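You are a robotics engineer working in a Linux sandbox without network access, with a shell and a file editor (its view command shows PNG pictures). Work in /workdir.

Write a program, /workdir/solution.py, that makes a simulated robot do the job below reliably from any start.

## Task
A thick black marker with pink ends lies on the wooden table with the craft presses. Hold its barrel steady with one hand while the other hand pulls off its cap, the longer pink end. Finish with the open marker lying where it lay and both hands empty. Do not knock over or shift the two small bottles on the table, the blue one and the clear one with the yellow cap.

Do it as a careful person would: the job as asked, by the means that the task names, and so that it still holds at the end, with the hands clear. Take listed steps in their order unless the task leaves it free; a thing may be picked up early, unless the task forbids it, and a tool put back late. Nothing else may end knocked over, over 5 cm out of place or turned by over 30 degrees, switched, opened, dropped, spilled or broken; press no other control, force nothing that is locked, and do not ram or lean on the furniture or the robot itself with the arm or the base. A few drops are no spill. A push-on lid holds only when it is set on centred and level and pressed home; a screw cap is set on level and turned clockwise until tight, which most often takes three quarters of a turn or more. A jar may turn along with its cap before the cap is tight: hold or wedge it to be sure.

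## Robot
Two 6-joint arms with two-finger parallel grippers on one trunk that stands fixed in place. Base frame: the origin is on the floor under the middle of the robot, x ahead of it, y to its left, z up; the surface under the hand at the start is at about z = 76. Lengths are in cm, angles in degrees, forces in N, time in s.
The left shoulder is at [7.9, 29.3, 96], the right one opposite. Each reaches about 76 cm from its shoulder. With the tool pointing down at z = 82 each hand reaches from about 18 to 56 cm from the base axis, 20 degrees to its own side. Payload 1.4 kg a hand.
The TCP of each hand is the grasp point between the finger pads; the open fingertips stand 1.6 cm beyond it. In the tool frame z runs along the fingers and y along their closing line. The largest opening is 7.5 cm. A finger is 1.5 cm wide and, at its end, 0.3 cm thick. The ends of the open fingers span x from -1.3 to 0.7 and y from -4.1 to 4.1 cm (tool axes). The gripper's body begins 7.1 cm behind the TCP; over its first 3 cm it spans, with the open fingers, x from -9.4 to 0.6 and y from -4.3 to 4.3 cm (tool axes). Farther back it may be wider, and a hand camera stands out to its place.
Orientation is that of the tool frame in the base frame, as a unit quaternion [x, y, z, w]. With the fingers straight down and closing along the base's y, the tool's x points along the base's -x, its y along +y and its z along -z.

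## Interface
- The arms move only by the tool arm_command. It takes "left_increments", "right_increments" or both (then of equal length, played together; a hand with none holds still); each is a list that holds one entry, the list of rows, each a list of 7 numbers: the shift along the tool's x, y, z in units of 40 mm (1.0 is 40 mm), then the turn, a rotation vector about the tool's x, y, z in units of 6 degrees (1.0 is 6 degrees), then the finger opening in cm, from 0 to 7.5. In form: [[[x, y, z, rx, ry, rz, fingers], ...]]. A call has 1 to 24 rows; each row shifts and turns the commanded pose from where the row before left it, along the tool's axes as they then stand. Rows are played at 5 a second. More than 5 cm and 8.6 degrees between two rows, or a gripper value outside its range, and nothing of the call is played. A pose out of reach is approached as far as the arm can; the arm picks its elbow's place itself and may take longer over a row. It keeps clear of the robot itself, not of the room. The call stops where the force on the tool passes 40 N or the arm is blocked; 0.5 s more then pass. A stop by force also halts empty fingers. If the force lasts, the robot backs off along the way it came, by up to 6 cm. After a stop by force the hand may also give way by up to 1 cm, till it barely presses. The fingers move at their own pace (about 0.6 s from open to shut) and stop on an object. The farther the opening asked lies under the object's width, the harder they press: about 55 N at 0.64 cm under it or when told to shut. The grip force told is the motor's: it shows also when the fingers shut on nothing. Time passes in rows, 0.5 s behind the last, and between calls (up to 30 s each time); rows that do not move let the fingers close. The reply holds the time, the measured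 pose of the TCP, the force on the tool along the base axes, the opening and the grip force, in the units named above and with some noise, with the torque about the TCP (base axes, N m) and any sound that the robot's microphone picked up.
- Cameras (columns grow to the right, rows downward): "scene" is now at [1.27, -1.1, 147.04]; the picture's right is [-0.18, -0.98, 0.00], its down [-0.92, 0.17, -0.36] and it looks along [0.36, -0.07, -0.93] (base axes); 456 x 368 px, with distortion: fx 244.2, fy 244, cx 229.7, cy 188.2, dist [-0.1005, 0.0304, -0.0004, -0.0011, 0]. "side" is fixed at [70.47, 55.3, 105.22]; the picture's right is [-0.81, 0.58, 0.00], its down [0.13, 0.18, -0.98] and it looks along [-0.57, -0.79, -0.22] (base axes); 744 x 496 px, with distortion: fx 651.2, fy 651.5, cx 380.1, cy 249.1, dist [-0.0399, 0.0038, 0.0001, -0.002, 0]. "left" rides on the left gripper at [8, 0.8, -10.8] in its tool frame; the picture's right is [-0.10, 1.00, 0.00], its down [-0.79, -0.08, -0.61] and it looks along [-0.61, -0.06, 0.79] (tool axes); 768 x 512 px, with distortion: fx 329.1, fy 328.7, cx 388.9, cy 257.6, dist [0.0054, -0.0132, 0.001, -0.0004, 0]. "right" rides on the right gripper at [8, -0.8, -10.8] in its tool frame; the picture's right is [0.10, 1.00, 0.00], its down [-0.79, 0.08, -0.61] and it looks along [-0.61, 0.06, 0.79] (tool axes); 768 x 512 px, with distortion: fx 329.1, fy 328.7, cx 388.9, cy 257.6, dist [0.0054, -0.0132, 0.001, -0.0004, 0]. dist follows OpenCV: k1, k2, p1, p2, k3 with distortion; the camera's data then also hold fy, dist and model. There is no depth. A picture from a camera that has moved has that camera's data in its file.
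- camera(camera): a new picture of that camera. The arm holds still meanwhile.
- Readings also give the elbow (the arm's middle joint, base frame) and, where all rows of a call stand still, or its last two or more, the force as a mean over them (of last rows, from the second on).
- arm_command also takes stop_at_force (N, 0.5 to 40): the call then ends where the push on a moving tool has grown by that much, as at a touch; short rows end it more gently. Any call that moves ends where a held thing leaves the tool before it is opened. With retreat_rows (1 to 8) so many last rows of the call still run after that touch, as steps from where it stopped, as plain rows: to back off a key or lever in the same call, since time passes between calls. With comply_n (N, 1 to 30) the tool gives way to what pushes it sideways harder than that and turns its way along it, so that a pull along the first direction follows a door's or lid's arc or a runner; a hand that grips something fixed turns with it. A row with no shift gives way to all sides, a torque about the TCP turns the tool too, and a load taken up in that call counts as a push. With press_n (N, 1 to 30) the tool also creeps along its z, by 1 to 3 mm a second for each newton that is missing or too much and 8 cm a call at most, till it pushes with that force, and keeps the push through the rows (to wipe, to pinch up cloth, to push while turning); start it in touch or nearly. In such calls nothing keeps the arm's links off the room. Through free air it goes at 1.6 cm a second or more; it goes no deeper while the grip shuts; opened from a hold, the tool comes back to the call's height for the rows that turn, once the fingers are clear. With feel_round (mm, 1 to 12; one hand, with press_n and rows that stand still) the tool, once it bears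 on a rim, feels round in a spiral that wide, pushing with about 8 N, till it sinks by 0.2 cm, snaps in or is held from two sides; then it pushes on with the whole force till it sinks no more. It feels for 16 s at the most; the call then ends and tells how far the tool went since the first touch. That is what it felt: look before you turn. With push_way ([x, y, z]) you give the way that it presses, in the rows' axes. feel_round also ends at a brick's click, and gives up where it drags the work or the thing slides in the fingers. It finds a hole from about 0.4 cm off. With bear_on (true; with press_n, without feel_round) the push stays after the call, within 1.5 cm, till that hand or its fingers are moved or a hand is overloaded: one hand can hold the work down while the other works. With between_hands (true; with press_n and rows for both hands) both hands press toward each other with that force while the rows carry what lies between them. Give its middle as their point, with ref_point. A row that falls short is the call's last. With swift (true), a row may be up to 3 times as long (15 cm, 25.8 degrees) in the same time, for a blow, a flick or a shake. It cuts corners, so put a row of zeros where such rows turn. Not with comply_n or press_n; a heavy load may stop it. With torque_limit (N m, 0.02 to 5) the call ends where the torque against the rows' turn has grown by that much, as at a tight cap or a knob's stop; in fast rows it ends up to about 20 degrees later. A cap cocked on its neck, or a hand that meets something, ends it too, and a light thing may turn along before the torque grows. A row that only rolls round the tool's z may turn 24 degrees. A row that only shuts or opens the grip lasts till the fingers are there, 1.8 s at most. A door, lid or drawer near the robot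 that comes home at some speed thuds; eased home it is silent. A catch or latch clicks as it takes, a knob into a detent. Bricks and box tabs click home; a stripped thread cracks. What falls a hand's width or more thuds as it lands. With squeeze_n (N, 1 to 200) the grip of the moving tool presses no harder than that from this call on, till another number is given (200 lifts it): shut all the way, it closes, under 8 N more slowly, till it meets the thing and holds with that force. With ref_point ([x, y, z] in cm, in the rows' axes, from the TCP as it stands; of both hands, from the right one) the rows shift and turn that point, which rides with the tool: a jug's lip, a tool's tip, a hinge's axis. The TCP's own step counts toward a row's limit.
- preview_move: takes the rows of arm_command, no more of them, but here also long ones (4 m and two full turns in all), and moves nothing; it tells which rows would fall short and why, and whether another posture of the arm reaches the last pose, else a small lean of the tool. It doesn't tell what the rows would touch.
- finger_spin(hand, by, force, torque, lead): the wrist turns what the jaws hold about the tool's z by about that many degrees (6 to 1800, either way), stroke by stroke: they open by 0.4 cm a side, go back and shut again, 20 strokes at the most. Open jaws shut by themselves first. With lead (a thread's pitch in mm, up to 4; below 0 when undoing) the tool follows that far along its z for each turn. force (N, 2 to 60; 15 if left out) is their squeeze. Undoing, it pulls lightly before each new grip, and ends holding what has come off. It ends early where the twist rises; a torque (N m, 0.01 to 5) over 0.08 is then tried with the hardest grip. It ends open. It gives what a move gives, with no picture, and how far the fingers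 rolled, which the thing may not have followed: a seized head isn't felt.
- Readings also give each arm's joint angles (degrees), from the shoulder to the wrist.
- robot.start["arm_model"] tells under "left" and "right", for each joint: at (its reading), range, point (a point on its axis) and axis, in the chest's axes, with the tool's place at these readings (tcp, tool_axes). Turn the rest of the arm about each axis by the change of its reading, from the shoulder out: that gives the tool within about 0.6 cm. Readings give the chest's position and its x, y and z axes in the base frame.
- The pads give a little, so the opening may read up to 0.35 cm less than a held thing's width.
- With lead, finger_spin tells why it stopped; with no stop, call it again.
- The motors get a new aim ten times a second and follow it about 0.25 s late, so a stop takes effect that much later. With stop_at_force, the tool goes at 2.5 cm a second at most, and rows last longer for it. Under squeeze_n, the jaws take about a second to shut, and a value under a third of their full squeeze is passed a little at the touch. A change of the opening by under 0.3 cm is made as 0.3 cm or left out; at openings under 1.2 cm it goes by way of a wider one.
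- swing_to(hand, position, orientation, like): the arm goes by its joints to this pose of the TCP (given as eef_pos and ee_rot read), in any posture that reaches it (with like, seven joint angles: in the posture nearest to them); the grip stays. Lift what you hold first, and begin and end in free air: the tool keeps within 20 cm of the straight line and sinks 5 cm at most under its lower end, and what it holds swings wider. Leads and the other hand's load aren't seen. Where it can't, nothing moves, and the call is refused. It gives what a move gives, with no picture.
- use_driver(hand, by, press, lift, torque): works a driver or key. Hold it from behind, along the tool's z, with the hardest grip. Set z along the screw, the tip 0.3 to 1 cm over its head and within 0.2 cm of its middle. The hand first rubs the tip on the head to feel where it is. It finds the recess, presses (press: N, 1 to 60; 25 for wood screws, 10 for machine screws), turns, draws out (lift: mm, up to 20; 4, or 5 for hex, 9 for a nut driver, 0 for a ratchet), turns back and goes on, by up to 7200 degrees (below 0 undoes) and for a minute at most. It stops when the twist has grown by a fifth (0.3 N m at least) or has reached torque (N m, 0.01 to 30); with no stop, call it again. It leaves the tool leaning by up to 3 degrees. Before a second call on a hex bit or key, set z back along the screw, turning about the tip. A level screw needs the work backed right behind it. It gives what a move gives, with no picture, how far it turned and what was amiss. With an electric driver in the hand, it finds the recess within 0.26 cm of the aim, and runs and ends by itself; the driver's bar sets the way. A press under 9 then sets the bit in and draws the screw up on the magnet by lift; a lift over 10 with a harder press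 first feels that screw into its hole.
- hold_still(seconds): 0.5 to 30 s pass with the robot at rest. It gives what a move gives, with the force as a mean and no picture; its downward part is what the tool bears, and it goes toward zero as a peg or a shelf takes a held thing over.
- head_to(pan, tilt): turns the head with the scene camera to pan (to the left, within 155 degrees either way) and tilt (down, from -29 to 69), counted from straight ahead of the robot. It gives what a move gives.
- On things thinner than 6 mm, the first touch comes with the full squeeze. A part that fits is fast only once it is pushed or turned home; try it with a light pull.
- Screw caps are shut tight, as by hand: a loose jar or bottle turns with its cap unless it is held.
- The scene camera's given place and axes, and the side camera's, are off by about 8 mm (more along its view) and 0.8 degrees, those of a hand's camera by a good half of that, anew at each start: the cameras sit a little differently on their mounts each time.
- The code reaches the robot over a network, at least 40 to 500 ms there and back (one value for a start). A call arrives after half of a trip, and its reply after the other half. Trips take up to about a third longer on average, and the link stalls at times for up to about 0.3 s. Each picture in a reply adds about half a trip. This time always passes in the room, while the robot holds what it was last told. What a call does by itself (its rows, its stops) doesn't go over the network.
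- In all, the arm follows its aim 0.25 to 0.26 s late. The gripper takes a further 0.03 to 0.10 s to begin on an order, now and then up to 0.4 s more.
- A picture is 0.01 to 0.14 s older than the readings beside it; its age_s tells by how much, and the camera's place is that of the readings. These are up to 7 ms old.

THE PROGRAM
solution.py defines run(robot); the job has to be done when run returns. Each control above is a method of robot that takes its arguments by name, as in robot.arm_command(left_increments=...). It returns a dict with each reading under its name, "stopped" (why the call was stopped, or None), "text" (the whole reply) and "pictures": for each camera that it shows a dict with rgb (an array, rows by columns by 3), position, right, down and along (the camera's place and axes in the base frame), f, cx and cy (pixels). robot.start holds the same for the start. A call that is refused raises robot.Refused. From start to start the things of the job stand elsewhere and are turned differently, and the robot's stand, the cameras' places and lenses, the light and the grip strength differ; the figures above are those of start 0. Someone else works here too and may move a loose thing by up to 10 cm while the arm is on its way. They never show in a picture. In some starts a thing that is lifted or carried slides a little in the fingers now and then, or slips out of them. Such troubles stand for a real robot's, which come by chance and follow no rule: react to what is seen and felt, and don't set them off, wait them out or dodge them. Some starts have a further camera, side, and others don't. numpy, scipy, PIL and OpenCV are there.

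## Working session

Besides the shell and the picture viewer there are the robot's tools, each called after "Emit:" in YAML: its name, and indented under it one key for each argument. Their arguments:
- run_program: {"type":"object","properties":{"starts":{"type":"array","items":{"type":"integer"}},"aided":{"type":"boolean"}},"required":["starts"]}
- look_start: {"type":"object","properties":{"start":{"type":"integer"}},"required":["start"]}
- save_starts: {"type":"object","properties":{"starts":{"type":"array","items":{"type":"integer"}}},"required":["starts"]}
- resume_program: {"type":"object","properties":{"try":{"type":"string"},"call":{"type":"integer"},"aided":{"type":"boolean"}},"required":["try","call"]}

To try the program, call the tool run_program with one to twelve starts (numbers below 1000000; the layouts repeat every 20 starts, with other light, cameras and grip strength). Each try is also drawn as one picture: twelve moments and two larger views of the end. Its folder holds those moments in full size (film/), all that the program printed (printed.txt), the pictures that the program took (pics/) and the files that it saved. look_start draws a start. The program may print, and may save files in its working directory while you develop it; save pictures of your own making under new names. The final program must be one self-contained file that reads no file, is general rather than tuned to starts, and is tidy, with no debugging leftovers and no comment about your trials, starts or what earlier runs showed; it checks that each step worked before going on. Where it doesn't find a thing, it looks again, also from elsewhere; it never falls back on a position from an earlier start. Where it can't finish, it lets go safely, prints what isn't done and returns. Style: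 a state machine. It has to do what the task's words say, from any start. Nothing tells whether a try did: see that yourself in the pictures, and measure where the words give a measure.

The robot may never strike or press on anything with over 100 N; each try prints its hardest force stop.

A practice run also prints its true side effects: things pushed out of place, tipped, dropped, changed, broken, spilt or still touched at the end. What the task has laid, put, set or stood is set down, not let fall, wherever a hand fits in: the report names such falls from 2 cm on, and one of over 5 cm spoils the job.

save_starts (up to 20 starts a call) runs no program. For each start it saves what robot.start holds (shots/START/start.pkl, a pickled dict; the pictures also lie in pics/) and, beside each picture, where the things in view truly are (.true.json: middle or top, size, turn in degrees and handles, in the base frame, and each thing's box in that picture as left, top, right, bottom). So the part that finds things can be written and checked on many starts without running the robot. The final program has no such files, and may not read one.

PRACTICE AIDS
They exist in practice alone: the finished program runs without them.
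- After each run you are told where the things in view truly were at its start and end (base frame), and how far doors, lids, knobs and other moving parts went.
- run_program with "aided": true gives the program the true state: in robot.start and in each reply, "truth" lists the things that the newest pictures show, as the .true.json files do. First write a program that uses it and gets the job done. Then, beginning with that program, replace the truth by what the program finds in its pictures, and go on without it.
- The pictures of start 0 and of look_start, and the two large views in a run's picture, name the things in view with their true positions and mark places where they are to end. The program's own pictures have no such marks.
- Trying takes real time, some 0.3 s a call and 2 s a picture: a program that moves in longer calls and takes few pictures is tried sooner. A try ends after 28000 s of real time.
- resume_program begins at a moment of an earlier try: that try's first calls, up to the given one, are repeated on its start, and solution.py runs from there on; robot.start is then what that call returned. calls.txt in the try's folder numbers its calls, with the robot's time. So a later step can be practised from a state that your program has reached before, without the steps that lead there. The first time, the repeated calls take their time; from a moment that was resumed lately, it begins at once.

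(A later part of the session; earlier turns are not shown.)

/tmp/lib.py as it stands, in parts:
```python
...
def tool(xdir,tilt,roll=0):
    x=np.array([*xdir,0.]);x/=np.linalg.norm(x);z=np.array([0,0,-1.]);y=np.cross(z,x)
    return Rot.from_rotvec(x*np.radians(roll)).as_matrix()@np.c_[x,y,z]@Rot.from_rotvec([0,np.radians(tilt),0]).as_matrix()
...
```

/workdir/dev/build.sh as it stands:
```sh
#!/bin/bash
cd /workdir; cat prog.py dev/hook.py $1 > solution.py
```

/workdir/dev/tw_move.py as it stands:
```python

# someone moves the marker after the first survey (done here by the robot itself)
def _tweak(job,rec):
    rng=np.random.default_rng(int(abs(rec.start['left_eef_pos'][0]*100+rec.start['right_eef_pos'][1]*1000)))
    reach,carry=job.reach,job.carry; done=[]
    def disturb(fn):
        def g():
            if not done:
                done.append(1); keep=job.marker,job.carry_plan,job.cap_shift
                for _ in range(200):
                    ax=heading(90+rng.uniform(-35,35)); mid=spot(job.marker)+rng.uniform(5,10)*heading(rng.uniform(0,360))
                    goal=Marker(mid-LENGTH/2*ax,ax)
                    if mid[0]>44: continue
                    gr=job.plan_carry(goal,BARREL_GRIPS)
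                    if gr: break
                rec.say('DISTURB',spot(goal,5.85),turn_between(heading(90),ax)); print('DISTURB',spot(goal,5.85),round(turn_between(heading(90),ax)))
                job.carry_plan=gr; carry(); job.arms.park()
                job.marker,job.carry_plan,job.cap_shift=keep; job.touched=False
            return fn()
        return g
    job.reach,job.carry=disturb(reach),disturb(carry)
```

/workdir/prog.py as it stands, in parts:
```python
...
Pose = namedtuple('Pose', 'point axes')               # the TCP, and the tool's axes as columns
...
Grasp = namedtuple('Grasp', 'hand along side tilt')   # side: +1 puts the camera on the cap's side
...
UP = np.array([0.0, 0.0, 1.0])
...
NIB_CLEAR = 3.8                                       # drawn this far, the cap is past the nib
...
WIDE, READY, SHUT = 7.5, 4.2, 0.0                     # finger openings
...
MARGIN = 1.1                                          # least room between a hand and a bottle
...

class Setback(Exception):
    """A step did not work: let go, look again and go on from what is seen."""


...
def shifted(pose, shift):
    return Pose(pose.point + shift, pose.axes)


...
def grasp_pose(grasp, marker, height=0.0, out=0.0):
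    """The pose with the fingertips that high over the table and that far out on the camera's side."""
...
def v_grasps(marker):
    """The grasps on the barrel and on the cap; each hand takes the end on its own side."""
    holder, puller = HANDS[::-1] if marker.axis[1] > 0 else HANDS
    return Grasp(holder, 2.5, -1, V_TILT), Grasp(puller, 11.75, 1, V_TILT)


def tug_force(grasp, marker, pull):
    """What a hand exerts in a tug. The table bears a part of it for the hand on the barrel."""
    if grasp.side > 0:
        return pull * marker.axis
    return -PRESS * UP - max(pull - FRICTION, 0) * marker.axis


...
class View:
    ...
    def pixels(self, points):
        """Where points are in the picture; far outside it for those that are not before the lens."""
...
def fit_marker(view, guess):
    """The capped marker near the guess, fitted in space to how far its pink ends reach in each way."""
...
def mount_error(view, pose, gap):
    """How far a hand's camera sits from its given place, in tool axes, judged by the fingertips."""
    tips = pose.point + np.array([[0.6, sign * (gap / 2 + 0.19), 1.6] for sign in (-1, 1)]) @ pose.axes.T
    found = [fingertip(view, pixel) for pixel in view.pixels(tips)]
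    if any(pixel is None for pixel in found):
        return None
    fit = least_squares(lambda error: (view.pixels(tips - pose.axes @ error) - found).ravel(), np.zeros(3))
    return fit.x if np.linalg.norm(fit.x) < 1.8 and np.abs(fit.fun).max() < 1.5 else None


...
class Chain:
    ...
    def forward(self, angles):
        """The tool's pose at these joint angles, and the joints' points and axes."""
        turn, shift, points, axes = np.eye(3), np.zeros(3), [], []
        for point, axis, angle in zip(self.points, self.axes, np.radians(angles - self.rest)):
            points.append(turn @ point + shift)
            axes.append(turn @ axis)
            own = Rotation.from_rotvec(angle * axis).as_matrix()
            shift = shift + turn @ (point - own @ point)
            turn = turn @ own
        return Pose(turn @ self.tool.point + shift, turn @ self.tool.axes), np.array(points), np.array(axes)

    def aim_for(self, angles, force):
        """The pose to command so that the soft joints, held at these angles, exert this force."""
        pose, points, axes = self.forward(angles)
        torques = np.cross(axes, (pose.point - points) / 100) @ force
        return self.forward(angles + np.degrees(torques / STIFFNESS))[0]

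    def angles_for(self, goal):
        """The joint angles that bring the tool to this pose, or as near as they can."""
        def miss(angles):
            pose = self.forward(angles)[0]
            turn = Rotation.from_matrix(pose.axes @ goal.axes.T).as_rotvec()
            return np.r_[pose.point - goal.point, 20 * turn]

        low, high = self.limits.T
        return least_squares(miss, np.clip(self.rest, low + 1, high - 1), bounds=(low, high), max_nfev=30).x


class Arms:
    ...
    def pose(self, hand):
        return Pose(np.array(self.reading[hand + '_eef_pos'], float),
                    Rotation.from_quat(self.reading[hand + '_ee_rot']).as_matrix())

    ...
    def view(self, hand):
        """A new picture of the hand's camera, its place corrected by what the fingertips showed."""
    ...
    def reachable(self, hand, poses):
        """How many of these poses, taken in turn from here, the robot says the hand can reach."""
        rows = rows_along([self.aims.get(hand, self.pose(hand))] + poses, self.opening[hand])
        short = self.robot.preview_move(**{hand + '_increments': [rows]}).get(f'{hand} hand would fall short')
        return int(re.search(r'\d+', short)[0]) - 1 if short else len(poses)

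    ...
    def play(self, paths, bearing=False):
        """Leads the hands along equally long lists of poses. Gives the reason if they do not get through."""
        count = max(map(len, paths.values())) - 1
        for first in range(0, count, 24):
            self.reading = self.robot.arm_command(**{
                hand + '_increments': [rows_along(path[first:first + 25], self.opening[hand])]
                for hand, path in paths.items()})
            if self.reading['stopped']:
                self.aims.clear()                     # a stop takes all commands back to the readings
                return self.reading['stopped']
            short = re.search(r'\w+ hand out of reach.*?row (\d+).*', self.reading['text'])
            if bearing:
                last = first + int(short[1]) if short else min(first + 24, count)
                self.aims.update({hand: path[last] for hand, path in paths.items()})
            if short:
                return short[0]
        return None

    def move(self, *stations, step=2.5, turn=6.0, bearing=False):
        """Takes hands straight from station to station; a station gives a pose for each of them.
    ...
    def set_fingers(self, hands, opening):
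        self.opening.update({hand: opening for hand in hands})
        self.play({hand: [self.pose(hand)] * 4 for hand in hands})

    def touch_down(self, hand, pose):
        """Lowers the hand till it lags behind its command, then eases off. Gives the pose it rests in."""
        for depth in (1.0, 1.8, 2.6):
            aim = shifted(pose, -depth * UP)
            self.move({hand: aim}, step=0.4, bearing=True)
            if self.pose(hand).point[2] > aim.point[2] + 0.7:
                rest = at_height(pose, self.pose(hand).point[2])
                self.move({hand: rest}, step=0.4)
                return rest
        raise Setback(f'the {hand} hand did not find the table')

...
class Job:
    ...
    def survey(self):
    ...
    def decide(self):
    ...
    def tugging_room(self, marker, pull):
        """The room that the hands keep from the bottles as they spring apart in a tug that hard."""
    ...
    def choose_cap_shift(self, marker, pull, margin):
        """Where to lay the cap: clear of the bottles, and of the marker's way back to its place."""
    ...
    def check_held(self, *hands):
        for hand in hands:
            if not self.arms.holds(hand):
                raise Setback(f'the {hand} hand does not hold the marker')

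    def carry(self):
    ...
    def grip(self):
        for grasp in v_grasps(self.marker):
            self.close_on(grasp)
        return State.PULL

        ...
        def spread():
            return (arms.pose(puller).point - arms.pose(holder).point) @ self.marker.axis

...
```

```bash
cd /workdir && cp prog.py dev/prog_v6.py && awk 'length>105{print FILENAME":"FNR": "length}' prog.py | tr '\n' ' '; python3 -m pyflakes prog.py 2>&1 | head; sed -n 1,62p prog.py; sed -n '/^class Job/,$p' prog.py
```

```text
prog.py:364: 107 prog.py:392: 108 prog.py:408: 108 prog.py:449: 110 prog.py:458: 109 prog.py:495: 106 prog.py:574: 111 prog.py:648: 106 prog.py:738: 112 prog.py:778: 109 prog.py:781: 106 prog.py:804: 110 prog.py:812: 113 prog.py:843: 106 
python3.13: No module named pyflakes
"""Pull the cap off a marker that lies on the table, one hand on its barrel and one on its cap.

The hands grip the lying marker in a V, with their cameras outward. One holds the barrel down on
the table while the other tugs at the cap. Where the bottles leave no room for that, one hand takes
the marker to a free spot first and brings it back afterwards.

Lengths are in cm, angles in degrees and forces in N, all in the robot's base frame.
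"""
import re
from collections import namedtuple
from enum import Enum, auto
from itertools import permutations, product

import cv2
import numpy as np
from scipy import ndimage
from scipy.optimize import least_squares
from scipy.spatial.transform import Rotation

Pose = namedtuple('Pose', 'point axes')               # the TCP, and the tool's axes as columns
Marker = namedtuple('Marker', 'tail axis')            # the short pink end, and the way to the cap
Sighting = namedtuple('Sighting', 'marker cap_out')   # how far out the cap sits; None once it is off
Grasp = namedtuple('Grasp', 'hand along side tilt')   # side: +1 puts the camera on the cap's side
Bottle = namedtuple('Bottle', 'radius shoulder top')  # heights over the table

HANDS = ('left', 'right')
UP = np.array([0.0, 0.0, 1.0])
TABLE = 76.0

# The marker, measured from its tail.
TAIL_END, CAP_START, CAP_MIDDLE, LENGTH = 1.46, 9.31, 11.0, 12.7
NIB_CLEAR = 3.8                                       # drawn this far, the cap is past the nib
BARREL_RADIUS, CAP_RADIUS = 0.91, 0.98
AXIS_HEIGHT = 0.95

BOTTLES = {'yellow': Bottle(2.0, 6.8, 8.6), 'blue': Bottle(2.8, 11.0, 13.1)}
LID_RADIUS, LID_HEIGHT = 1.4, 1.6

# The hand as boxes in its tool frame: x from, x to, half width, z from, z to.
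HAND_BOXES = ((-3.0, 0.7, 3.0, -1.0, 1.6), (-6.0, 0.7, 4.2, -3.7, -1.0),
              (-9.4, 0.7, 4.75, -7.1, -3.7), (-9.4, 0.6, 4.3, -10.1, -7.1),
              (-8.0, -0.5, 3.7, -18.0, -10.1), (-0.5, 8.0, 1.5, -15.0, -12.0),
              (7.4, 10.4, 2.25, -13.4, -10.4))
HAND_POINTS = np.array([point for x0, x1, half, z0, z1 in HAND_BOXES for point in product(
    np.linspace(x0, x1, 6), np.linspace(-half, half, 6), np.linspace(z0, z1, 5))])
JOINTS = [0, 1, 3, 4, 5, 6]                           # the readings that are real joints
STIFFNESS = np.array([80, 80, 80, 10, 10, 10])        # N m per radian

WIDE, READY, SHUT = 7.5, 4.2, 0.0                     # finger openings
HELD = (1.35, 2.4)                                    # openings read with the marker in the grip
TRAVEL = 19.0                                         # fingertip height that clears the bottles
PARKS = {hand: Pose(np.array([32.0, y, TABLE + TRAVEL + 1.6]), np.diag([-1.0, 1.0, -1.0]))
         for hand, y in zip(HANDS, (50.0, -50.0))}
V_TILT = 40.0
MARGIN = 1.1                                          # least room between a hand and a bottle
PRESS, BASE_PULL, FRICTION = 16.0, 9.0, 10.0          # on the barrel; between tugs; borne by the table
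# Ever harder tugs, as the pull and the number of rows for which it is kept up.
TUGS = [(pull, 1) for pull in range(15, 34, 2)] + [(pull, 3) for pull in (33, 36, 39)]
USUAL_PULL, FIRM_PULL, HARDEST_PULL = 22, 29, 39
BARREL_GRIPS = tuple(product((5.0, 3.5, 6.5, 2.0, 8.0), (-1, 1)))   # for carrying: along and side
CAP_SPOTS = tuple(product((-3, 3, -5, 5, 7, 9), (5.0, 7.0)))   # aside (from the robot) and onward
HOME_SHIFT, HOME_TURN = 1.5, 10.0                     # within these the marker lies where it lay
class Job:
    """Each state's method does its step, checks it and names the next state."""

    def __init__(self, robot):
        self.robot = robot
        self.arms = Arms(robot)
        self.marker, self.cap_out, self.bottles = None, 0.0, {}    # as last surveyed
        self.watched = set(BOTTLES)                   # the bottles that have not yet seemed moved
        self.home = None                              # where the marker lay when first touched
        self.seat = 0.0                               # how far out the cap seems to sit while it is shut
        self.touched = self.pulled = False
        self.carry_plan = None                        # grasp and goal
        self.cap_shift = None                         # from the cap's seat to where it is laid
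        self.sighted = {}                             # the marker in each hand's own readings
        self.gripped = {}                             # each hand's pose when it closed
        self.planned_pull = FIRM_PULL                 # the tug for which there must be room
        self.setbacks = self.plans = 0
        self.trouble = None

    def run(self):
        steps = {State.CALIBRATE: self.calibrate, State.SURVEY: self.survey, State.DECIDE: self.decide,
                 State.CARRY: self.carry, State.REACH: self.reach, State.GRIP: self.grip,
                 State.PULL: self.pull, State.SET_DOWN: self.set_down, State.RECOVER: self.recover}
        state = State.CALIBRATE
        while state is not State.END:
            try:
                state = steps[state]()
            except (Setback, self.robot.Refused) as setback:
                print(f'{state.name}: {setback}')
                self.trouble = setback
                self.setbacks += 1
                state = State.RECOVER if self.setbacks <= MAX_SETBACKS + 2 else State.END
        self.report()

    def report(self):
        if self.trouble is None:
            print('Done: the cap is off and the open marker lies where it lay.')
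        elif self.cap_out is not None:
            print(f'Not done: the cap was not seen to be off ({self.trouble}).')
        else:
            print(f'Not done: the cap is off, but the marker was not seen back in its place ({self.trouble}).')

    # -- looking and planning

    def calibrate(self):
        """Lets each hand's camera see its fingertips against the table, from two places."""
        for hand in HANDS:
            self.arms.view(hand)
        self.arms.park()
        for hand in HANDS:
            self.arms.view(hand)
        return State.SURVEY

    def outlooks(self):
        """Views of the table: from the head, then from each hand held over it."""
        for pan, tilt in ((0, 62), (15, 56), (-15, 68)):
            self.arms.reading = self.robot.head_to(pan=pan, tilt=tilt)
            yield View(self.robot.camera(camera='scene')['pictures']['scene'])
        for hand, side in zip(HANDS, (1, -1)):
            parked = self.arms.pose(hand)
            self.arms.move({hand: shifted(parked, [-4, -38 * side, 2])})
            view = self.arms.view(hand)
            self.arms.move({hand: parked})
            yield view

    def survey(self):
        self.arms.park()
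        sighting, bottles = None, {}
        for view in self.outlooks():
            sighting = sighting or find_marker(view)
            if sighting and sighting.cap_out is None and not self.pulled:
                sighting = None
            for name in BOTTLES.keys() - bottles.keys():
                place = find_bottle(view, name)
                if place is not None:
                    bottles[name] = place
            if sighting and len(bottles) == len(BOTTLES):
                break
        if not sighting:
            raise Setback('the marker is not to be seen')
        (self.marker, self.cap_out), self.bottles = sighting, bottles
        if not self.pulled:
            self.seat = self.cap_out
        if not self.touched:
            self.home = self.marker
        return State.DECIDE

    def decide(self):
        shift, turn = apart(self.marker, self.home)
        if self.cap_out is None and shift < HOME_SHIFT and turn < HOME_TURN:
            self.trouble = None
            return State.END
        self.plans += 1
        if self.plans > MAX_PLANS:
            self.trouble = 'too many attempts'
            return State.END
        if self.cap_out is None:
            self.carry_plan = self.plan_carry(self.home, BARREL_GRIPS)
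        elif self.cap_out > self.seat + 0.6:          # the cap is loose, but still over the nib
            goal = Marker(spot(self.marker, NIB_CLEAR + 1.5 - self.cap_out), self.marker.axis)
            self.carry_plan = self.plan_carry(goal, [(CAP_MIDDLE + self.cap_out, 1)])
        elif self.plan_uncapping(self.marker, MARGIN):
            return State.REACH
        else:
            self.carry_plan = self.plan_clearing()
        if self.carry_plan is None:
            raise Setback('the bottles leave no room to work in')
        return State.CARRY

    def tugging_room(self, marker, pull):
        """The room that the hands keep from the bottles as they spring apart in a tug that hard."""
        hold, draw = v_grasps(marker)
        chain = self.arms.chains[draw.hand]
        angles = chain.angles_for(grasp_pose(draw, marker))
        poses = [chain.aim_for(angles, tug_force(draw, marker, part)) for part in np.linspace(0, pull, 8)]
        poses += [grasp_pose(hold, marker, out=out) for out in (0, (pull - 2 * FRICTION) / 4.5)]
        return room(hand_points(poses), self.bottles)

    def plan_uncapping(self, marker, margin):
        """Whether both hands can work on the marker there; if so, chooses the spot for the cap."""
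        hold, pull = v_grasps(marker)
        self.cap_shift = self.choose_cap_shift(marker, pull, 0.7 * margin)
        if self.cap_shift is None or self.tugging_room(marker, self.planned_pull) < margin:
            return False
        for grasp, shift in ((hold, 0.0), (pull, self.cap_shift)):
            chain, pose = self.arms.chains[grasp.hand], grasp_pose(grasp, marker)
            tug = chain.aim_for(chain.angles_for(pose), tug_force(grasp, marker, USUAL_PULL))
            way = [grasp_pose(grasp, marker, TRAVEL + 2, 8), grasp_pose(grasp, marker, 15, 1), pose, tug,
                   shifted(pose, shift)]
            if not self.arms.manages(grasp.hand, way):
                return False
        return True

    def choose_cap_shift(self, marker, pull, margin):
        """Where to lay the cap: clear of the bottles, and of the marker's way back to its place."""
        way_home = swept_points(marker, self.home)
        drawn = grasp_pose(pull, marker, out=NIB_CLEAR)
        away = np.cross(marker.axis, UP) * np.sign(marker.axis[1])
        for aside, onward in CAP_SPOTS:
            shift = onward * marker.axis + aside * away
            poses = [drawn] + between(drawn, shifted(grasp_pose(pull, marker), shift), 4)
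            if (room(hand_points(poses), self.bottles) >= margin
                    and np.linalg.norm(way_home - spot(marker, CAP_MIDDLE) - shift, axis=1).min() > 4):
                return shift
        return None

    def plan_clearing(self):
        """The grasp and the goal that bring the marker to the nearest spot with room to spare."""
        axis = heading(90 if self.marker.axis[1] > 0 else -90)
        goals = [Marker(np.array([x, y, TABLE + AXIS_HEIGHT]) - LENGTH / 2 * axis, axis)
                 for x, y in product(np.arange(29, 45, 1.0), np.arange(-14, 14.5, 1.0))]
        goals.sort(key=lambda goal: apart(goal, self.marker)[0])
        for spare, goal in product((1.5, 0.7), goals):
            plan = self.plan_uncapping(goal, MARGIN + spare) and self.plan_carry(goal, BARREL_GRIPS)
            if plan:
                return plan
        return None

    def plan_carry(self, goal, grips):
        """The steep grasp that has the most room on the way to the goal, and that goal."""
        start = self.marker
        if room(swept_points(start, goal), self.bottles) < BARREL_RADIUS + 0.3:
            return None
        options = []
        for tilt, (along, side) in product((15.0, 0.0), grips):
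            grasp = Grasp(None, along, side, tilt)
            first = grasp_pose(grasp, start)
            way = [lookout_pose(grasp, start, 9), first] + between(first, grasp_pose(grasp, goal), 6)
            options.append((min(room(hand_points(way), self.bottles), 3.5), grasp, way))
        for spare, grasp, way in sorted(options, key=lambda option: -option[0]):
            if spare < MARGIN / 2:
                break
            for hand in HANDS if grasp.side * start.axis[1] > 0 else HANDS[::-1]:
                if self.arms.manages(hand, [lookout_pose(grasp, start, TRAVEL + 3)] + way):
                    return grasp._replace(hand=hand), goal
        return None

    # -- acting

    def check_unmoved(self):
        """Makes sure that nothing has been moved since the survey, as far as the head can see."""
        view = View(self.robot.camera(camera='scene')['pictures']['scene'])
        sighting = find_marker(view)
        if sighting:
            shift, turn = apart(sighting.marker, self.marker)
            if shift > HOME_SHIFT or HOME_TURN < turn < 180 - HOME_TURN:
                raise Setback('the marker has been moved')
        for name in self.watched & self.bottles.keys():
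            place = find_bottle(view, name)
            if place is not None and 2 < np.linalg.norm(place - self.bottles[name]) < 13:
                self.watched.remove(name)             # with an arm before it, it may only seem so
                raise Setback(f'the {name} bottle seems to have been moved')

    def sight(self, hand, marker, tolerance):
        """Takes the marker as this hand now sees it, unless it is gone from where it was."""
        if marker is None:
            raise Setback(f'the {hand} hand does not see the marker')
        shift, turn = apart(marker, self.sighted[hand])
        if shift > tolerance or turn > 15 or abs(marker.axis[2]) > 0.2:
            raise Setback('the marker is no longer where it was')
        self.sighted[hand] = marker

    def close_on(self, grasp):
        self.touched = True
        self.gripped[grasp.hand] = self.arms.touch_down(grasp.hand, grasp_pose(grasp, self.sighted[grasp.hand]))
        self.arms.set_fingers([grasp.hand], SHUT)
        self.check_held(grasp.hand)

    def check_held(self, *hands):
        for hand in hands:
            if not self.arms.holds(hand):
                raise Setback(f'the {hand} hand does not hold the marker')

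    def carry(self):
        grasp, goal = self.carry_plan
        arms, hand = self.arms, grasp.hand
        self.sighted[hand] = self.marker
        for height, tolerance in ((TRAVEL, 7.0), (9.0, 2.5)):
            arms.move({hand: lookout_pose(grasp, self.sighted[hand], height)})
            self.check_unmoved()
            sighting = find_marker(arms.view(hand))
            self.sight(hand, sighting and sighting.marker, tolerance)
            arms.opening[hand] = READY
        for height in (4.0, 2.2):
            arms.move({hand: grasp_pose(grasp, self.sighted[hand], height)}, step=1.0)
        self.close_on(grasp)

        start = self.gripped[hand]
        turn = Rotation.from_rotvec(turn_between(self.marker.axis, goal.axis) * UP, degrees=True)
        end = Pose(start.point + spot(goal, grasp.along) - spot(self.marker, grasp.along),
                   turn.as_matrix() @ start.axes)
        arms.move({hand: shifted(start, UP)}, {hand: shifted(end, UP)}, step=0.7, turn=4.0)
        self.check_held(hand)
        arms.move({hand: shifted(end, 0.6 * UP)})
        arms.touch_down(hand, end)
        arms.let_go([hand])
        return State.SURVEY

    def reach(self):
        """Brings both hands down around the marker, each steering by its own camera."""
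        grasps = v_grasps(self.marker)
        self.sighted = {grasp.hand: self.marker for grasp in grasps}

        def station(height, out=0.0):
            return {grasp.hand: grasp_pose(grasp, self.sighted[grasp.hand], height, out) for grasp in grasps}

        def look(tolerance, both=True):
            seen = {hand: fit_marker(self.arms.view(hand), guess) for hand, guess in self.sighted.items()}
            for hand, marker in seen.items():
                if marker or both or not any(seen.values()):
                    self.sight(hand, marker, tolerance)

        self.arms.move(station(TRAVEL, 8), station(13.5, 8))
        self.check_unmoved()
        look(7.0)
        self.arms.opening = {hand: READY for hand in HANDS}
        self.arms.move(station(13.5, 1), station(6.5, 1), step=1.5)
        look(2.5)
        self.arms.move(station(6.5, 0.5), station(3.0), step=0.7)
        look(1.5, both=False)                         # from so low, the barrel may hide the far end
        self.arms.move(station(1.2), step=0.6)
        self.arms.move(station(1.2))
        return State.GRIP

    def grip(self):
        for grasp in v_grasps(self.marker):
            self.close_on(grasp)
        return State.PULL

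    def pull(self):
        """Holds the barrel down and tugs ever harder. A short tug is over before the freed hand flies far."""
        arms = self.arms
        grasps = v_grasps(self.marker)
        holder, puller = (grasp.hand for grasp in grasps)
        roomy = self.tugging_room(self.marker, HARDEST_PULL) >= MARGIN
        pulls = [0, BASE_PULL] + [pull for pull, _ in TUGS if roomy or pull <= FIRM_PULL]
        stations = [{} for _ in pulls]
        for grasp in grasps:                          # each hand goes as far as its arm may
            aims = [arms.chains[grasp.hand].aim_for(arms.angles(grasp.hand), tug_force(grasp, self.marker, pull))
                    for pull in pulls]
            last = max(arms.reachable(grasp.hand, aims) - 1, 0)
            for index, station in enumerate(stations):
                station[grasp.hand] = aims[min(index, last)]
        slack, taut, *peaks = stations
        tugs = [[peak] * rows for peak, (_, rows) in zip(peaks, TUGS)]

        def spread():
            return (arms.pose(puller).point - arms.pose(holder).point) @ self.marker.axis

        seated, self.pulled = spread(), True
        arms.move(slack, taut, step=1.5, turn=3.0, bearing=True)
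        while spread() < seated + 1.4 and 'pop' not in arms.reading.get('heard', ''):
            self.check_held(holder, puller)
            if not tugs:
                self.planned_pull = HARDEST_PULL
                raise Setback('the cap has not come off')
            arms.move(*tugs.pop(0), taut, step=4.9, turn=8.5, bearing=True)
        self.check_held(holder, puller)
        return State.SET_DOWN

    def set_down(self):
        """Draws the cap clear of the nib and lays it aside; slides the barrel back; lets both go."""
        arms = self.arms
        holder, puller = (grasp.hand for grasp in v_grasps(self.marker))
        drawn = shifted(self.gripped[puller], NIB_CLEAR * self.marker.axis + 0.3 * UP)
        arms.move({puller: drawn}, step=0.8, turn=2.0)
        self.check_held(holder, puller)
        goals = {holder: self.gripped[holder], puller: shifted(self.gripped[puller], self.cap_shift)}
        for _ in range(2):                            # the second move makes up for the joints' friction
            arms.move({hand: shifted(goal, 0.4 * UP) for hand, goal in goals.items()}, step=0.8, turn=2.0)
        for hand, goal in goals.items():
            arms.touch_down(hand, goal)
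        arms.let_go(HANDS)
        return State.SURVEY

    def recover(self):
        """Eases off, sets down whatever is held and lets go of it."""
        arms = self.arms
        shut = [hand for hand in HANDS if arms.opening[hand] == SHUT]
        try:
            if arms.aims:
                arms.move({hand: arms.pose(hand) for hand in arms.aims}, step=1.5, turn=3.0)
            for hand in filter(arms.holds, shut):
                arms.touch_down(hand, at_height(arms.pose(hand), self.gripped[hand].point[2]))
        finally:
            if shut:
                arms.let_go(shut)
        if self.setbacks < MAX_SETBACKS:
            return State.SURVEY
        arms.park()
        return State.END


def run(robot):
    Job(robot).run()
```

```bash
cd /workdir && python3 - <<'EOF'
s=open('prog.py').read()
def rep(a,b):
    global s
    assert s.count(a)==1,(s.count(a),a)
    s=s.replace(a,b)
a=s.index("V_TILT = 40.0");b=s.index("class Setback")
s=s[:a]+'''MARGIN = 1.1                                          # least room between a hand and a bottle

# The two hands stand in a V. The barrel is pressed down, so that the table bears a part of the pull.
V_TILT, HOLD_AT, PULL_AT = 40.0, 2.5, 11.75
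PRESS, FRICTION = 16.0, 10.0
# Ever harder tugs, as the pull and the number of rows for which it is kept up.
TUGS = [(pull, 1) for pull in range(15, 34, 2)] + [(pull, 3) for pull in (33, 36, 39)]
BASE_PULL, USUAL_PULL, FIRM_PULL, HARDEST_PULL = 9, 22, 29, 39

BARREL_GRIPS = tuple(product((5.0, 3.5, 6.5, 2.0, 8.0), (-1, 1)))   # for carrying: along and side
CAP_SPOTS = tuple(product((-3, 3, -5, 5, 7, 9), (5.0, 7.0)))        # away from the robot, and onward
HOME_SHIFT, HOME_TURN = 1.5, 10.0                     # within these the marker lies where it lay
MAX_SETBACKS, MAX_PLANS = 6, 14


'''+s[b:]
rep("Grasp(holder, 2.5, -1, V_TILT), Grasp(puller, 11.75, 1, V_TILT)","Grasp(holder, HOLD_AT, -1, V_TILT), Grasp(puller, PULL_AT, 1, V_TILT)")
rep('''"""What a hand exerts in a tug. The table bears a part of it for the hand on the barrel."""''','''"""What a hand exerts in a tug that hard."""''')
rep("""    fit = least_squares(lambda error: (view.pixels(tips - pose.axes @ error) - found).ravel(), np.zeros(3))
""","""    fit = least_squares(lambda error: (view.pixels(tips - pose.axes @ error) - found).ravel(),
                        np.zeros(3))
""")
rep("""        return Pose(turn @ self.tool.point + shift, turn @ self.tool.axes), np.array(points), np.array(axes)
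""","""        tool = Pose(turn @ self.tool.point + shift, turn @ self.tool.axes)
        return tool, np.array(points), np.array(axes)
""")
rep("""        return least_squares(miss, np.clip(self.rest, low + 1, high - 1), bounds=(low, high), max_nfev=30).x
""","""        first = np.clip(self.rest, low + 1, high - 1)
        return least_squares(miss, first, bounds=(low, high), max_nfev=30).x
""")
rep("""        short = self.robot.preview_move(**{hand + '_increments': [rows]}).get(f'{hand} hand would fall short')
""","""        preview = self.robot.preview_move(**{hand + '_increments': [rows]})
        short = preview.get(f'{hand} hand would fall short')
""")
rep('''"""Leads the hands along equally long lists of poses. Gives the reason if they do not get through."""''',
    '''"""Leads the hands along equally long lists of poses. Gives the reason if they stop early."""''')
rep('''"""Lowers the hand till it lags behind its command, then eases off. Gives the pose it rests in."""''',
    '''"""Lowers the hand till it lags behind its command, then eases off. Gives where it rests."""''')
rep("""            print(f'Not done: the cap is off, but the marker was not seen back in its place ({self.trouble}).')
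""","""            print(f'Not done: the open marker was not seen back in its place ({self.trouble}).')
""")
rep("""        poses = [chain.aim_for(angles, tug_force(draw, marker, part)) for part in np.linspace(0, pull, 8)]
        poses += [grasp_pose(hold, marker, out=out) for out in (0, (pull - 2 * FRICTION) / 4.5)]
""","""        slide = (pull - 2 * FRICTION) / 4.5           # of the barrel over the table
        poses = [grasp_pose(hold, marker, out=out) for out in (0, slide)]
        for part in np.linspace(0, pull, 8):
            poses.append(chain.aim_for(angles, tug_force(draw, marker, part)))
""")
rep("""        hold, pull = v_grasps(marker)
        self.cap_shift = self.choose_cap_shift(marker, pull, 0.7 * margin)
""","""        hold, draw = v_grasps(marker)
        self.cap_shift = self.choose_cap_shift(marker, draw, 0.7 * margin)
""")
rep("((hold, 0.0), (pull, self.cap_shift))","((hold, 0.0), (draw, self.cap_shift))")
rep("def choose_cap_shift(self, marker, pull, margin):","def choose_cap_shift(self, marker, draw, margin):")
rep("drawn = grasp_pose(pull, marker, out=NIB_CLEAR)","drawn = grasp_pose(draw, marker, out=NIB_CLEAR)")
rep("shifted(grasp_pose(pull, marker), shift), 4)","shifted(grasp_pose(draw, marker), shift), 4)")
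rep("""        self.touched = True
        self.gripped[grasp.hand] = self.arms.touch_down(grasp.hand, grasp_pose(grasp, self.sighted[grasp.hand]))
        self.arms.set_fingers([grasp.hand], SHUT)
        self.check_held(grasp.hand)
""","""        hand, self.touched = grasp.hand, True
        self.gripped[hand] = self.arms.touch_down(hand, grasp_pose(grasp, self.sighted[hand]))
        self.arms.set_fingers([hand], SHUT)
        self.check_held(hand)
""")
rep("""    def carry(self):
""",'''    def carry(self):
        """One hand looks, grips, and moves what it holds to the goal, just over the table."""
''')
rep("""            return {grasp.hand: grasp_pose(grasp, self.sighted[grasp.hand], height, out) for grasp in grasps}
""","""            return {grasp.hand: grasp_pose(grasp, self.sighted[grasp.hand], height, out)
                    for grasp in grasps}
""")
rep("""            seen = {hand: fit_marker(self.arms.view(hand), guess) for hand, guess in self.sighted.items()}
""","""            seen = {hand: fit_marker(self.arms.view(hand), self.sighted[hand]) for hand in self.sighted}
""")
rep("""    def grip(self):
""",'''    def grip(self):
        """Takes the barrel first, then the cap."""
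''')
rep("""    def survey(self):
""",'''    def survey(self):
        """Finds the marker and the bottles, in as many views as that takes."""
''')
rep("""    def decide(self):
""",'''    def decide(self):
        """Chooses the next step from what the survey showed."""
''')
a=s.index("    def pull(self):");b=s.index("        def spread():")
s=s[:a]+'''    def tug_stations(self, pulls):
        """What to command for these ever harder pulls. Each hand goes as far as its arm may."""
        stations = [{} for _ in pulls]
        for grasp in v_grasps(self.marker):
            chain, angles = self.arms.chains[grasp.hand], self.arms.angles(grasp.hand)
            aims = [chain.aim_for(angles, tug_force(grasp, self.marker, pull)) for pull in pulls]
            last = max(self.arms.reachable(grasp.hand, aims) - 1, 0)
            for index, station in enumerate(stations):
                station[grasp.hand] = aims[min(index, last)]
        return stations

    def pull(self):
        """Holds the barrel down and tugs ever harder. A tug is over before the freed hand flies far."""
        arms = self.arms
        holder, puller = (grasp.hand for grasp in v_grasps(self.marker))
        roomy = self.tugging_room(self.marker, HARDEST_PULL) >= MARGIN
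        pulls = [pull for pull, _ in TUGS if roomy or pull <= FIRM_PULL]
        slack, taut, *peaks = self.tug_stations([0, BASE_PULL] + pulls)
        tugs = [[peak] * rows for peak, (_, rows) in zip(peaks, TUGS)]

'''+s[b:]
rep("""        for _ in range(2):                            # the second move makes up for the joints' friction
            arms.move({hand: shifted(goal, 0.4 * UP) for hand, goal in goals.items()}, step=0.8, turn=2.0)
""","""        over_goals = {hand: shifted(goal, 0.4 * UP) for hand, goal in goals.items()}
        for _ in range(2):                            # the second move makes up for the joints' friction
            arms.move(over_goals, step=0.8, turn=2.0)
""")
open('prog.py','w').write(s)
EOF
awk 'length>105{print FILENAME":"FNR": "length}' prog.py | tr '\n' ' '
python3 - <<'EOF'
import ast,re,collections
src=open('/workdir/prog.py').read(); t=ast.parse(src)
words=collections.Counter(re.findall(r'[A-Za-z_]\w*',src))
names=set()
for n in ast.walk(t):
    if isinstance(n,(ast.FunctionDef,ast.ClassDef)): names.add(n.name)
    if isinstance(n,ast.Name) and isinstance(n.ctx,ast.Store): names.add(n.id)
    if isinstance(n,ast.Attribute) and isinstance(n.ctx,ast.Store): names.add(n.attr)
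    if isinstance(n,ast.alias): names.add(n.asname or n.name)
print('used once:',[n for n in names if words[n]==1])
EOF
cat > dev/tw_blind.py <<'EOF'

_tw0=globals().get('_tweak')
def _tweak(job,rec):
    if rec.start['truth'] and [t for t in rec.start['truth'] if t['name']=='art marker'][0]['centre'][1]<0:
        ol=job.outlooks; n=[]
        def g():
            n.append(1)
            for i,v in enumerate(ol()):
                if len(n)>1 or i>=3: yield v
        job.outlooks=g
    else: _tw0(job,rec)
EOF
cat dev/tw_move.py dev/tw_blind.py > /tmp/tw.py; dev/build.sh /tmp/tw.py
```

```text
used once: []
```

Emit:
run_program:
  starts: [105,70,61,66]
  aided: true

```text
start 105: the program ran to its end; ended at 97 s after 69 calls; force stops 0; side effects: none; picture: runs/023_start105/film.png
truly, at the start (base frame, cm): art marker middle [38.0, -3.9, 77.0], turned 180.0 degrees; ink refill bottle middle [42.7, -32.0, 82.4], turned -107.0 degrees; sample bottle middle [44.0, 15.0, 80.1], turned 180.0 degrees; lid middle [42.7, -32.0, 88.3], turned -107.0 degrees; lid middle [44.0, 15.0, 83.8], turned 180.0 degrees; marker cap middle [38.0, 1.2, 77.0], turned 180.0 degrees; carded strawberry bag middle [60.0, -24.5, 76.2], turned -91.0 degrees; carded bear bag middle [60.0, -37.0, 76.2], turned -92.0 degrees; cat postcard middle [60.0, -10.0, 76.0], turned 179.0 degrees; gift tag middle [57.0, 16.0, 76.0], turned -94.0 degrees; mushroom postcard middle [60.0, 2.5, 76.0], turned -180.0 degrees; heart badge middle [55.5, -51.5, 76.3], turned 161.0 degrees; stamp card middle [57.0, 28.0, 76.0], turned -89.0 degrees; fish badge middle [64.0, -51.5, 76.3], turned 155.0 degrees; gift tag middle [68.0, 16.0, 76.0], turned -85.0 degrees; mushroom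 badge middle [55.5, -60.0, 76.3], turned 151.0 degrees
truly, at the end (base frame, cm): art marker middle [37.6, -3.7, 76.9], turned -179.0 degrees; ink refill bottle middle [42.7, -32.0, 82.4], turned -107.0 degrees; sample bottle middle [44.0, 15.0, 80.1], turned 180.0 degrees; lid middle [42.7, -32.0, 88.3], turned -107.0 degrees; cloud sticker pack middle [36.0, 71.6, 76.9], turned -90.0 degrees; heart badge middle [55.5, -51.5, 76.3], turned 161.0 degrees; red ink pad middle [56.0, 43.0, 76.7], turned -90.0 degrees; mushroom badge middle [55.5, -60.0, 76.3], turned 151.0 degrees; restock tray middle [36.0, 77.0, 77.0], turned -90.0 degrees; carded bear bag middle [60.0, -37.0, 76.2], turned -92.0 degrees; pencil middle [63.0, 54.0, 76.3], turned 178.0 degrees; fish badge middle [64.0, -51.5, 76.3], turned 155.0 degrees; pencil middle [63.0, 57.6, 76.3], turned -178.0 degrees; fish memo block middle [57.0, 71.0, 77.1], turned -86.0 degrees; flower sticker pack middle [36.0, 82.4, 76.9], turned -90.0 degrees; pencil middle [63.0, 61.2, 76.3], turned 177.0 degrees
REACH: the marker has been moved
Done: the cap is off and the open marker lies where it lay.

start 70: the program ran to its end; ended at 146 s after 111 calls; force stops 0; side effects: none; picture: runs/023_start70/film.png
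truly, at the start (base frame, cm): art marker middle [38.0, 1.1, 77.0], turned 180.0 degrees; ink refill bottle middle [30.7, -25.2, 82.4], turned -131.0 degrees; sample bottle middle [44.0, 20.0, 80.1], turned 180.0 degrees; lid middle [30.7, -25.2, 88.3], turned -131.0 degrees; marker cap middle [38.0, 6.2, 77.0], turned 180.0 degrees; lid middle [44.0, 20.0, 83.8], turned 180.0 degrees; gift tag middle [57.0, 21.0, 76.0], turned -94.0 degrees; mushroom postcard middle [60.0, 7.5, 76.0], turned -180.0 degrees; cat postcard middle [60.0, -5.0, 76.0], turned 179.0 degrees; carded strawberry bag middle [60.0, -19.5, 76.2], turned -91.0 degrees; stamp card middle [57.0, 33.0, 76.0], turned -89.0 degrees; carded bear bag middle [60.0, -32.0, 76.2], turned -92.0 degrees; gift tag middle [68.0, 21.0, 76.0], turned -85.0 degrees
truly, at the end (base frame, cm): art marker middle [29.1, 3.0, 77.0], turned 179.0 degrees; ink refill bottle middle [30.7, -25.2, 82.4], turned -131.0 degrees; sample bottle middle [44.0, 20.0, 80.1], turned 180.0 degrees; lid middle [30.7, -25.2, 88.3], turned -131.0 degrees; heart badge middle [55.5, -46.5, 76.3], turned 161.0 degrees; red ink pad middle [56.0, 48.0, 76.7], turned -90.0 degrees; mushroom badge middle [55.5, -55.0, 76.3], turned 151.0 degrees; cloud sticker pack middle [36.0, 76.6, 76.9], turned -90.0 degrees; finished work tray middle [40.0, -77.0, 77.7], turned -90.0 degrees; lid middle [44.0, 20.0, 83.8], turned 180.0 degrees; stamp card middle [57.0, 33.0, 76.0], turned -89.0 degrees; restock tray middle [36.0, 82.0, 77.0], turned -90.0 degrees; pencil middle [63.0, 59.0, 76.3], turned 178.0 degrees; fish badge middle [64.0, -46.5, 76.3], turned 155.0 degrees; cat badge middle [64.0, -55.0, 76.3], turned -166.0 degrees; pencil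 middle [63.0, 62.6, 76.3], turned -178.0 degrees
DISTURB [28.96 -1.51 76.95] 32
REACH: the marker has been moved
REACH: the right hand does not see the marker
REACH: the right hand does not see the marker
REACH: the right hand does not see the marker
REACH: the right hand does not see the marker
REACH: the right hand does not see the marker
Not done: the cap was not seen to be off (the right hand does not see the marker).

start 61: the program ran to its end; ended at 208 s after 126 calls; force stops 0; side effects: wrap pot marker1 was pushed out of place; picture: runs/023_start61/film.png
truly, at the start (base frame, cm): art marker middle [33.0, 1.1, 77.0], turned 180.0 degrees; ink refill bottle middle [36.2, -21.5, 82.4], turned 93.0 degrees; sample bottle middle [39.0, 20.0, 80.1], turned 180.0 degrees; lid middle [39.0, 20.0, 83.8], turned 180.0 degrees; lid middle [36.2, -21.5, 88.3], turned 93.0 degrees; marker cap middle [33.0, 6.2, 77.0], turned 180.0 degrees; gift tag middle [52.0, 21.0, 76.0], turned -94.0 degrees; mushroom postcard middle [55.0, 7.5, 76.0], turned -180.0 degrees; stamp card middle [52.0, 33.0, 76.0], turned -89.0 degrees; gift tag middle [63.0, 21.0, 76.0], turned -85.0 degrees; cat postcard middle [55.0, -5.0, 76.0], turned 179.0 degrees; carded strawberry bag middle [55.0, -19.5, 76.2], turned -91.0 degrees; stamp card middle [63.0, 33.0, 76.0], turned -93.0 degrees; red ink pad middle [51.0, 48.0, 76.7], turned -90.0 degrees; carded bear bag middle [55.0, -32.0, 76.2], turned -92.0 degrees; thank you stamp middle [62.0, 48.0, 79.7], turned -90.0 degrees
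truly, at the end (base frame, cm): art marker middle [26.4, 2.1, 76.9], turned 151.0 degrees; ink refill bottle middle [36.2, -21.5, 82.4], turned 93.0 degrees; sample bottle middle [39.0, 20.0, 80.1], turned 180.0 degrees; red ink pad middle [51.0, 48.0, 76.7], turned -90.0 degrees; heart badge middle [50.5, -46.5, 76.3], turned 161.0 degrees; mushroom badge middle [50.5, -55.0, 76.3], turned 151.0 degrees; lid middle [36.2, -21.5, 88.3], turned 93.0 degrees; lid middle [39.0, 20.0, 83.8], turned 180.0 degrees; stamp card middle [52.0, 33.0, 76.0], turned -89.0 degrees; finished work tray middle [35.0, -77.0, 77.7], turned -90.0 degrees; fish badge middle [59.0, -46.5, 76.3], turned 155.0 degrees; cat badge middle [59.0, -55.0, 76.3], turned -166.0 degrees; pencil middle [58.0, 59.0, 76.3], turned 178.0 degrees; thank you stamp middle [62.0, 48.0, 79.7], turned -90.0 degrees; pencil middle [58.0, 62.6, 76.3], turned -178.0 degrees; carded bear bag middle [55.0, -32.0, 76.2], turned -92.0 degrees
DISTURB [26.59  1.24 76.95] -31
CARRY: the marker has been moved
Done: the cap is off and the open marker lies where it lay.

start 66: the program ran to its end; ended at 186 s after 138 calls; force stops 0; side effects: none; picture: runs/023_start66/film.png
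truly, at the start (base frame, cm): art marker middle [33.0, 1.1, 77.0], turned 180.0 degrees; ink refill bottle middle [39.9, -16.3, 82.4], turned -174.0 degrees; sample bottle middle [39.0, 20.0, 80.1], turned 180.0 degrees; lid middle [39.9, -16.3, 88.3], turned -174.0 degrees; lid middle [39.0, 20.0, 83.8], turned 180.0 degrees; marker cap middle [33.0, 6.2, 77.0], turned 180.0 degrees; gift tag middle [52.0, 21.0, 76.0], turned -94.0 degrees; cat postcard middle [55.0, -5.0, 76.0], turned 179.0 degrees; carded strawberry bag middle [55.0, -19.5, 76.2], turned -91.0 degrees; mushroom postcard middle [55.0, 7.5, 76.0], turned -180.0 degrees; stamp card middle [52.0, 33.0, 76.0], turned -89.0 degrees; carded bear bag middle [55.0, -32.0, 76.2], turned -92.0 degrees; gift tag middle [63.0, 21.0, 76.0], turned -85.0 degrees; stamp card middle [63.0, 33.0, 76.0], turned -93.0 degrees; red ink pad middle [51.0, 48.0, 76.7], turned -90.0 degrees
truly, at the end (base frame, cm): art marker middle [36.1, -2.3, 76.9], turned -162.0 degrees; ink refill bottle middle [39.9, -16.3, 82.4], turned -174.0 degrees; sample bottle middle [39.0, 20.0, 80.1], turned 180.0 degrees; heart badge middle [50.5, -46.5, 76.3], turned 161.0 degrees; red ink pad middle [51.0, 48.0, 76.7], turned -90.0 degrees; mushroom badge middle [50.5, -55.0, 76.3], turned 151.0 degrees; cloud sticker pack middle [31.0, 76.6, 76.9], turned -90.0 degrees; lid middle [39.0, 20.0, 83.8], turned 180.0 degrees; stamp card middle [52.0, 33.0, 76.0], turned -89.0 degrees; finished work tray middle [35.0, -77.0, 77.7], turned -90.0 degrees; fish badge middle [59.0, -46.5, 76.3], turned 155.0 degrees; cat badge middle [59.0, -55.0, 76.3], turned -166.0 degrees; pencil middle [58.0, 59.0, 76.3], turned 178.0 degrees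; lid middle [39.9, -16.3, 88.3], turned -174.0 degrees; thank you stamp middle [62.0, 48.0, 79.7], turned -90.0 degrees; pencil middle [58.0, 62.6, 76.3], turned -178.0 degrees
DISTURB [38.08 -2.27 76.95] 16
REACH: the marker has been moved
REACH: the marker is no longer where it was
Done: the cap is off and the open marker lies where it lay.
```

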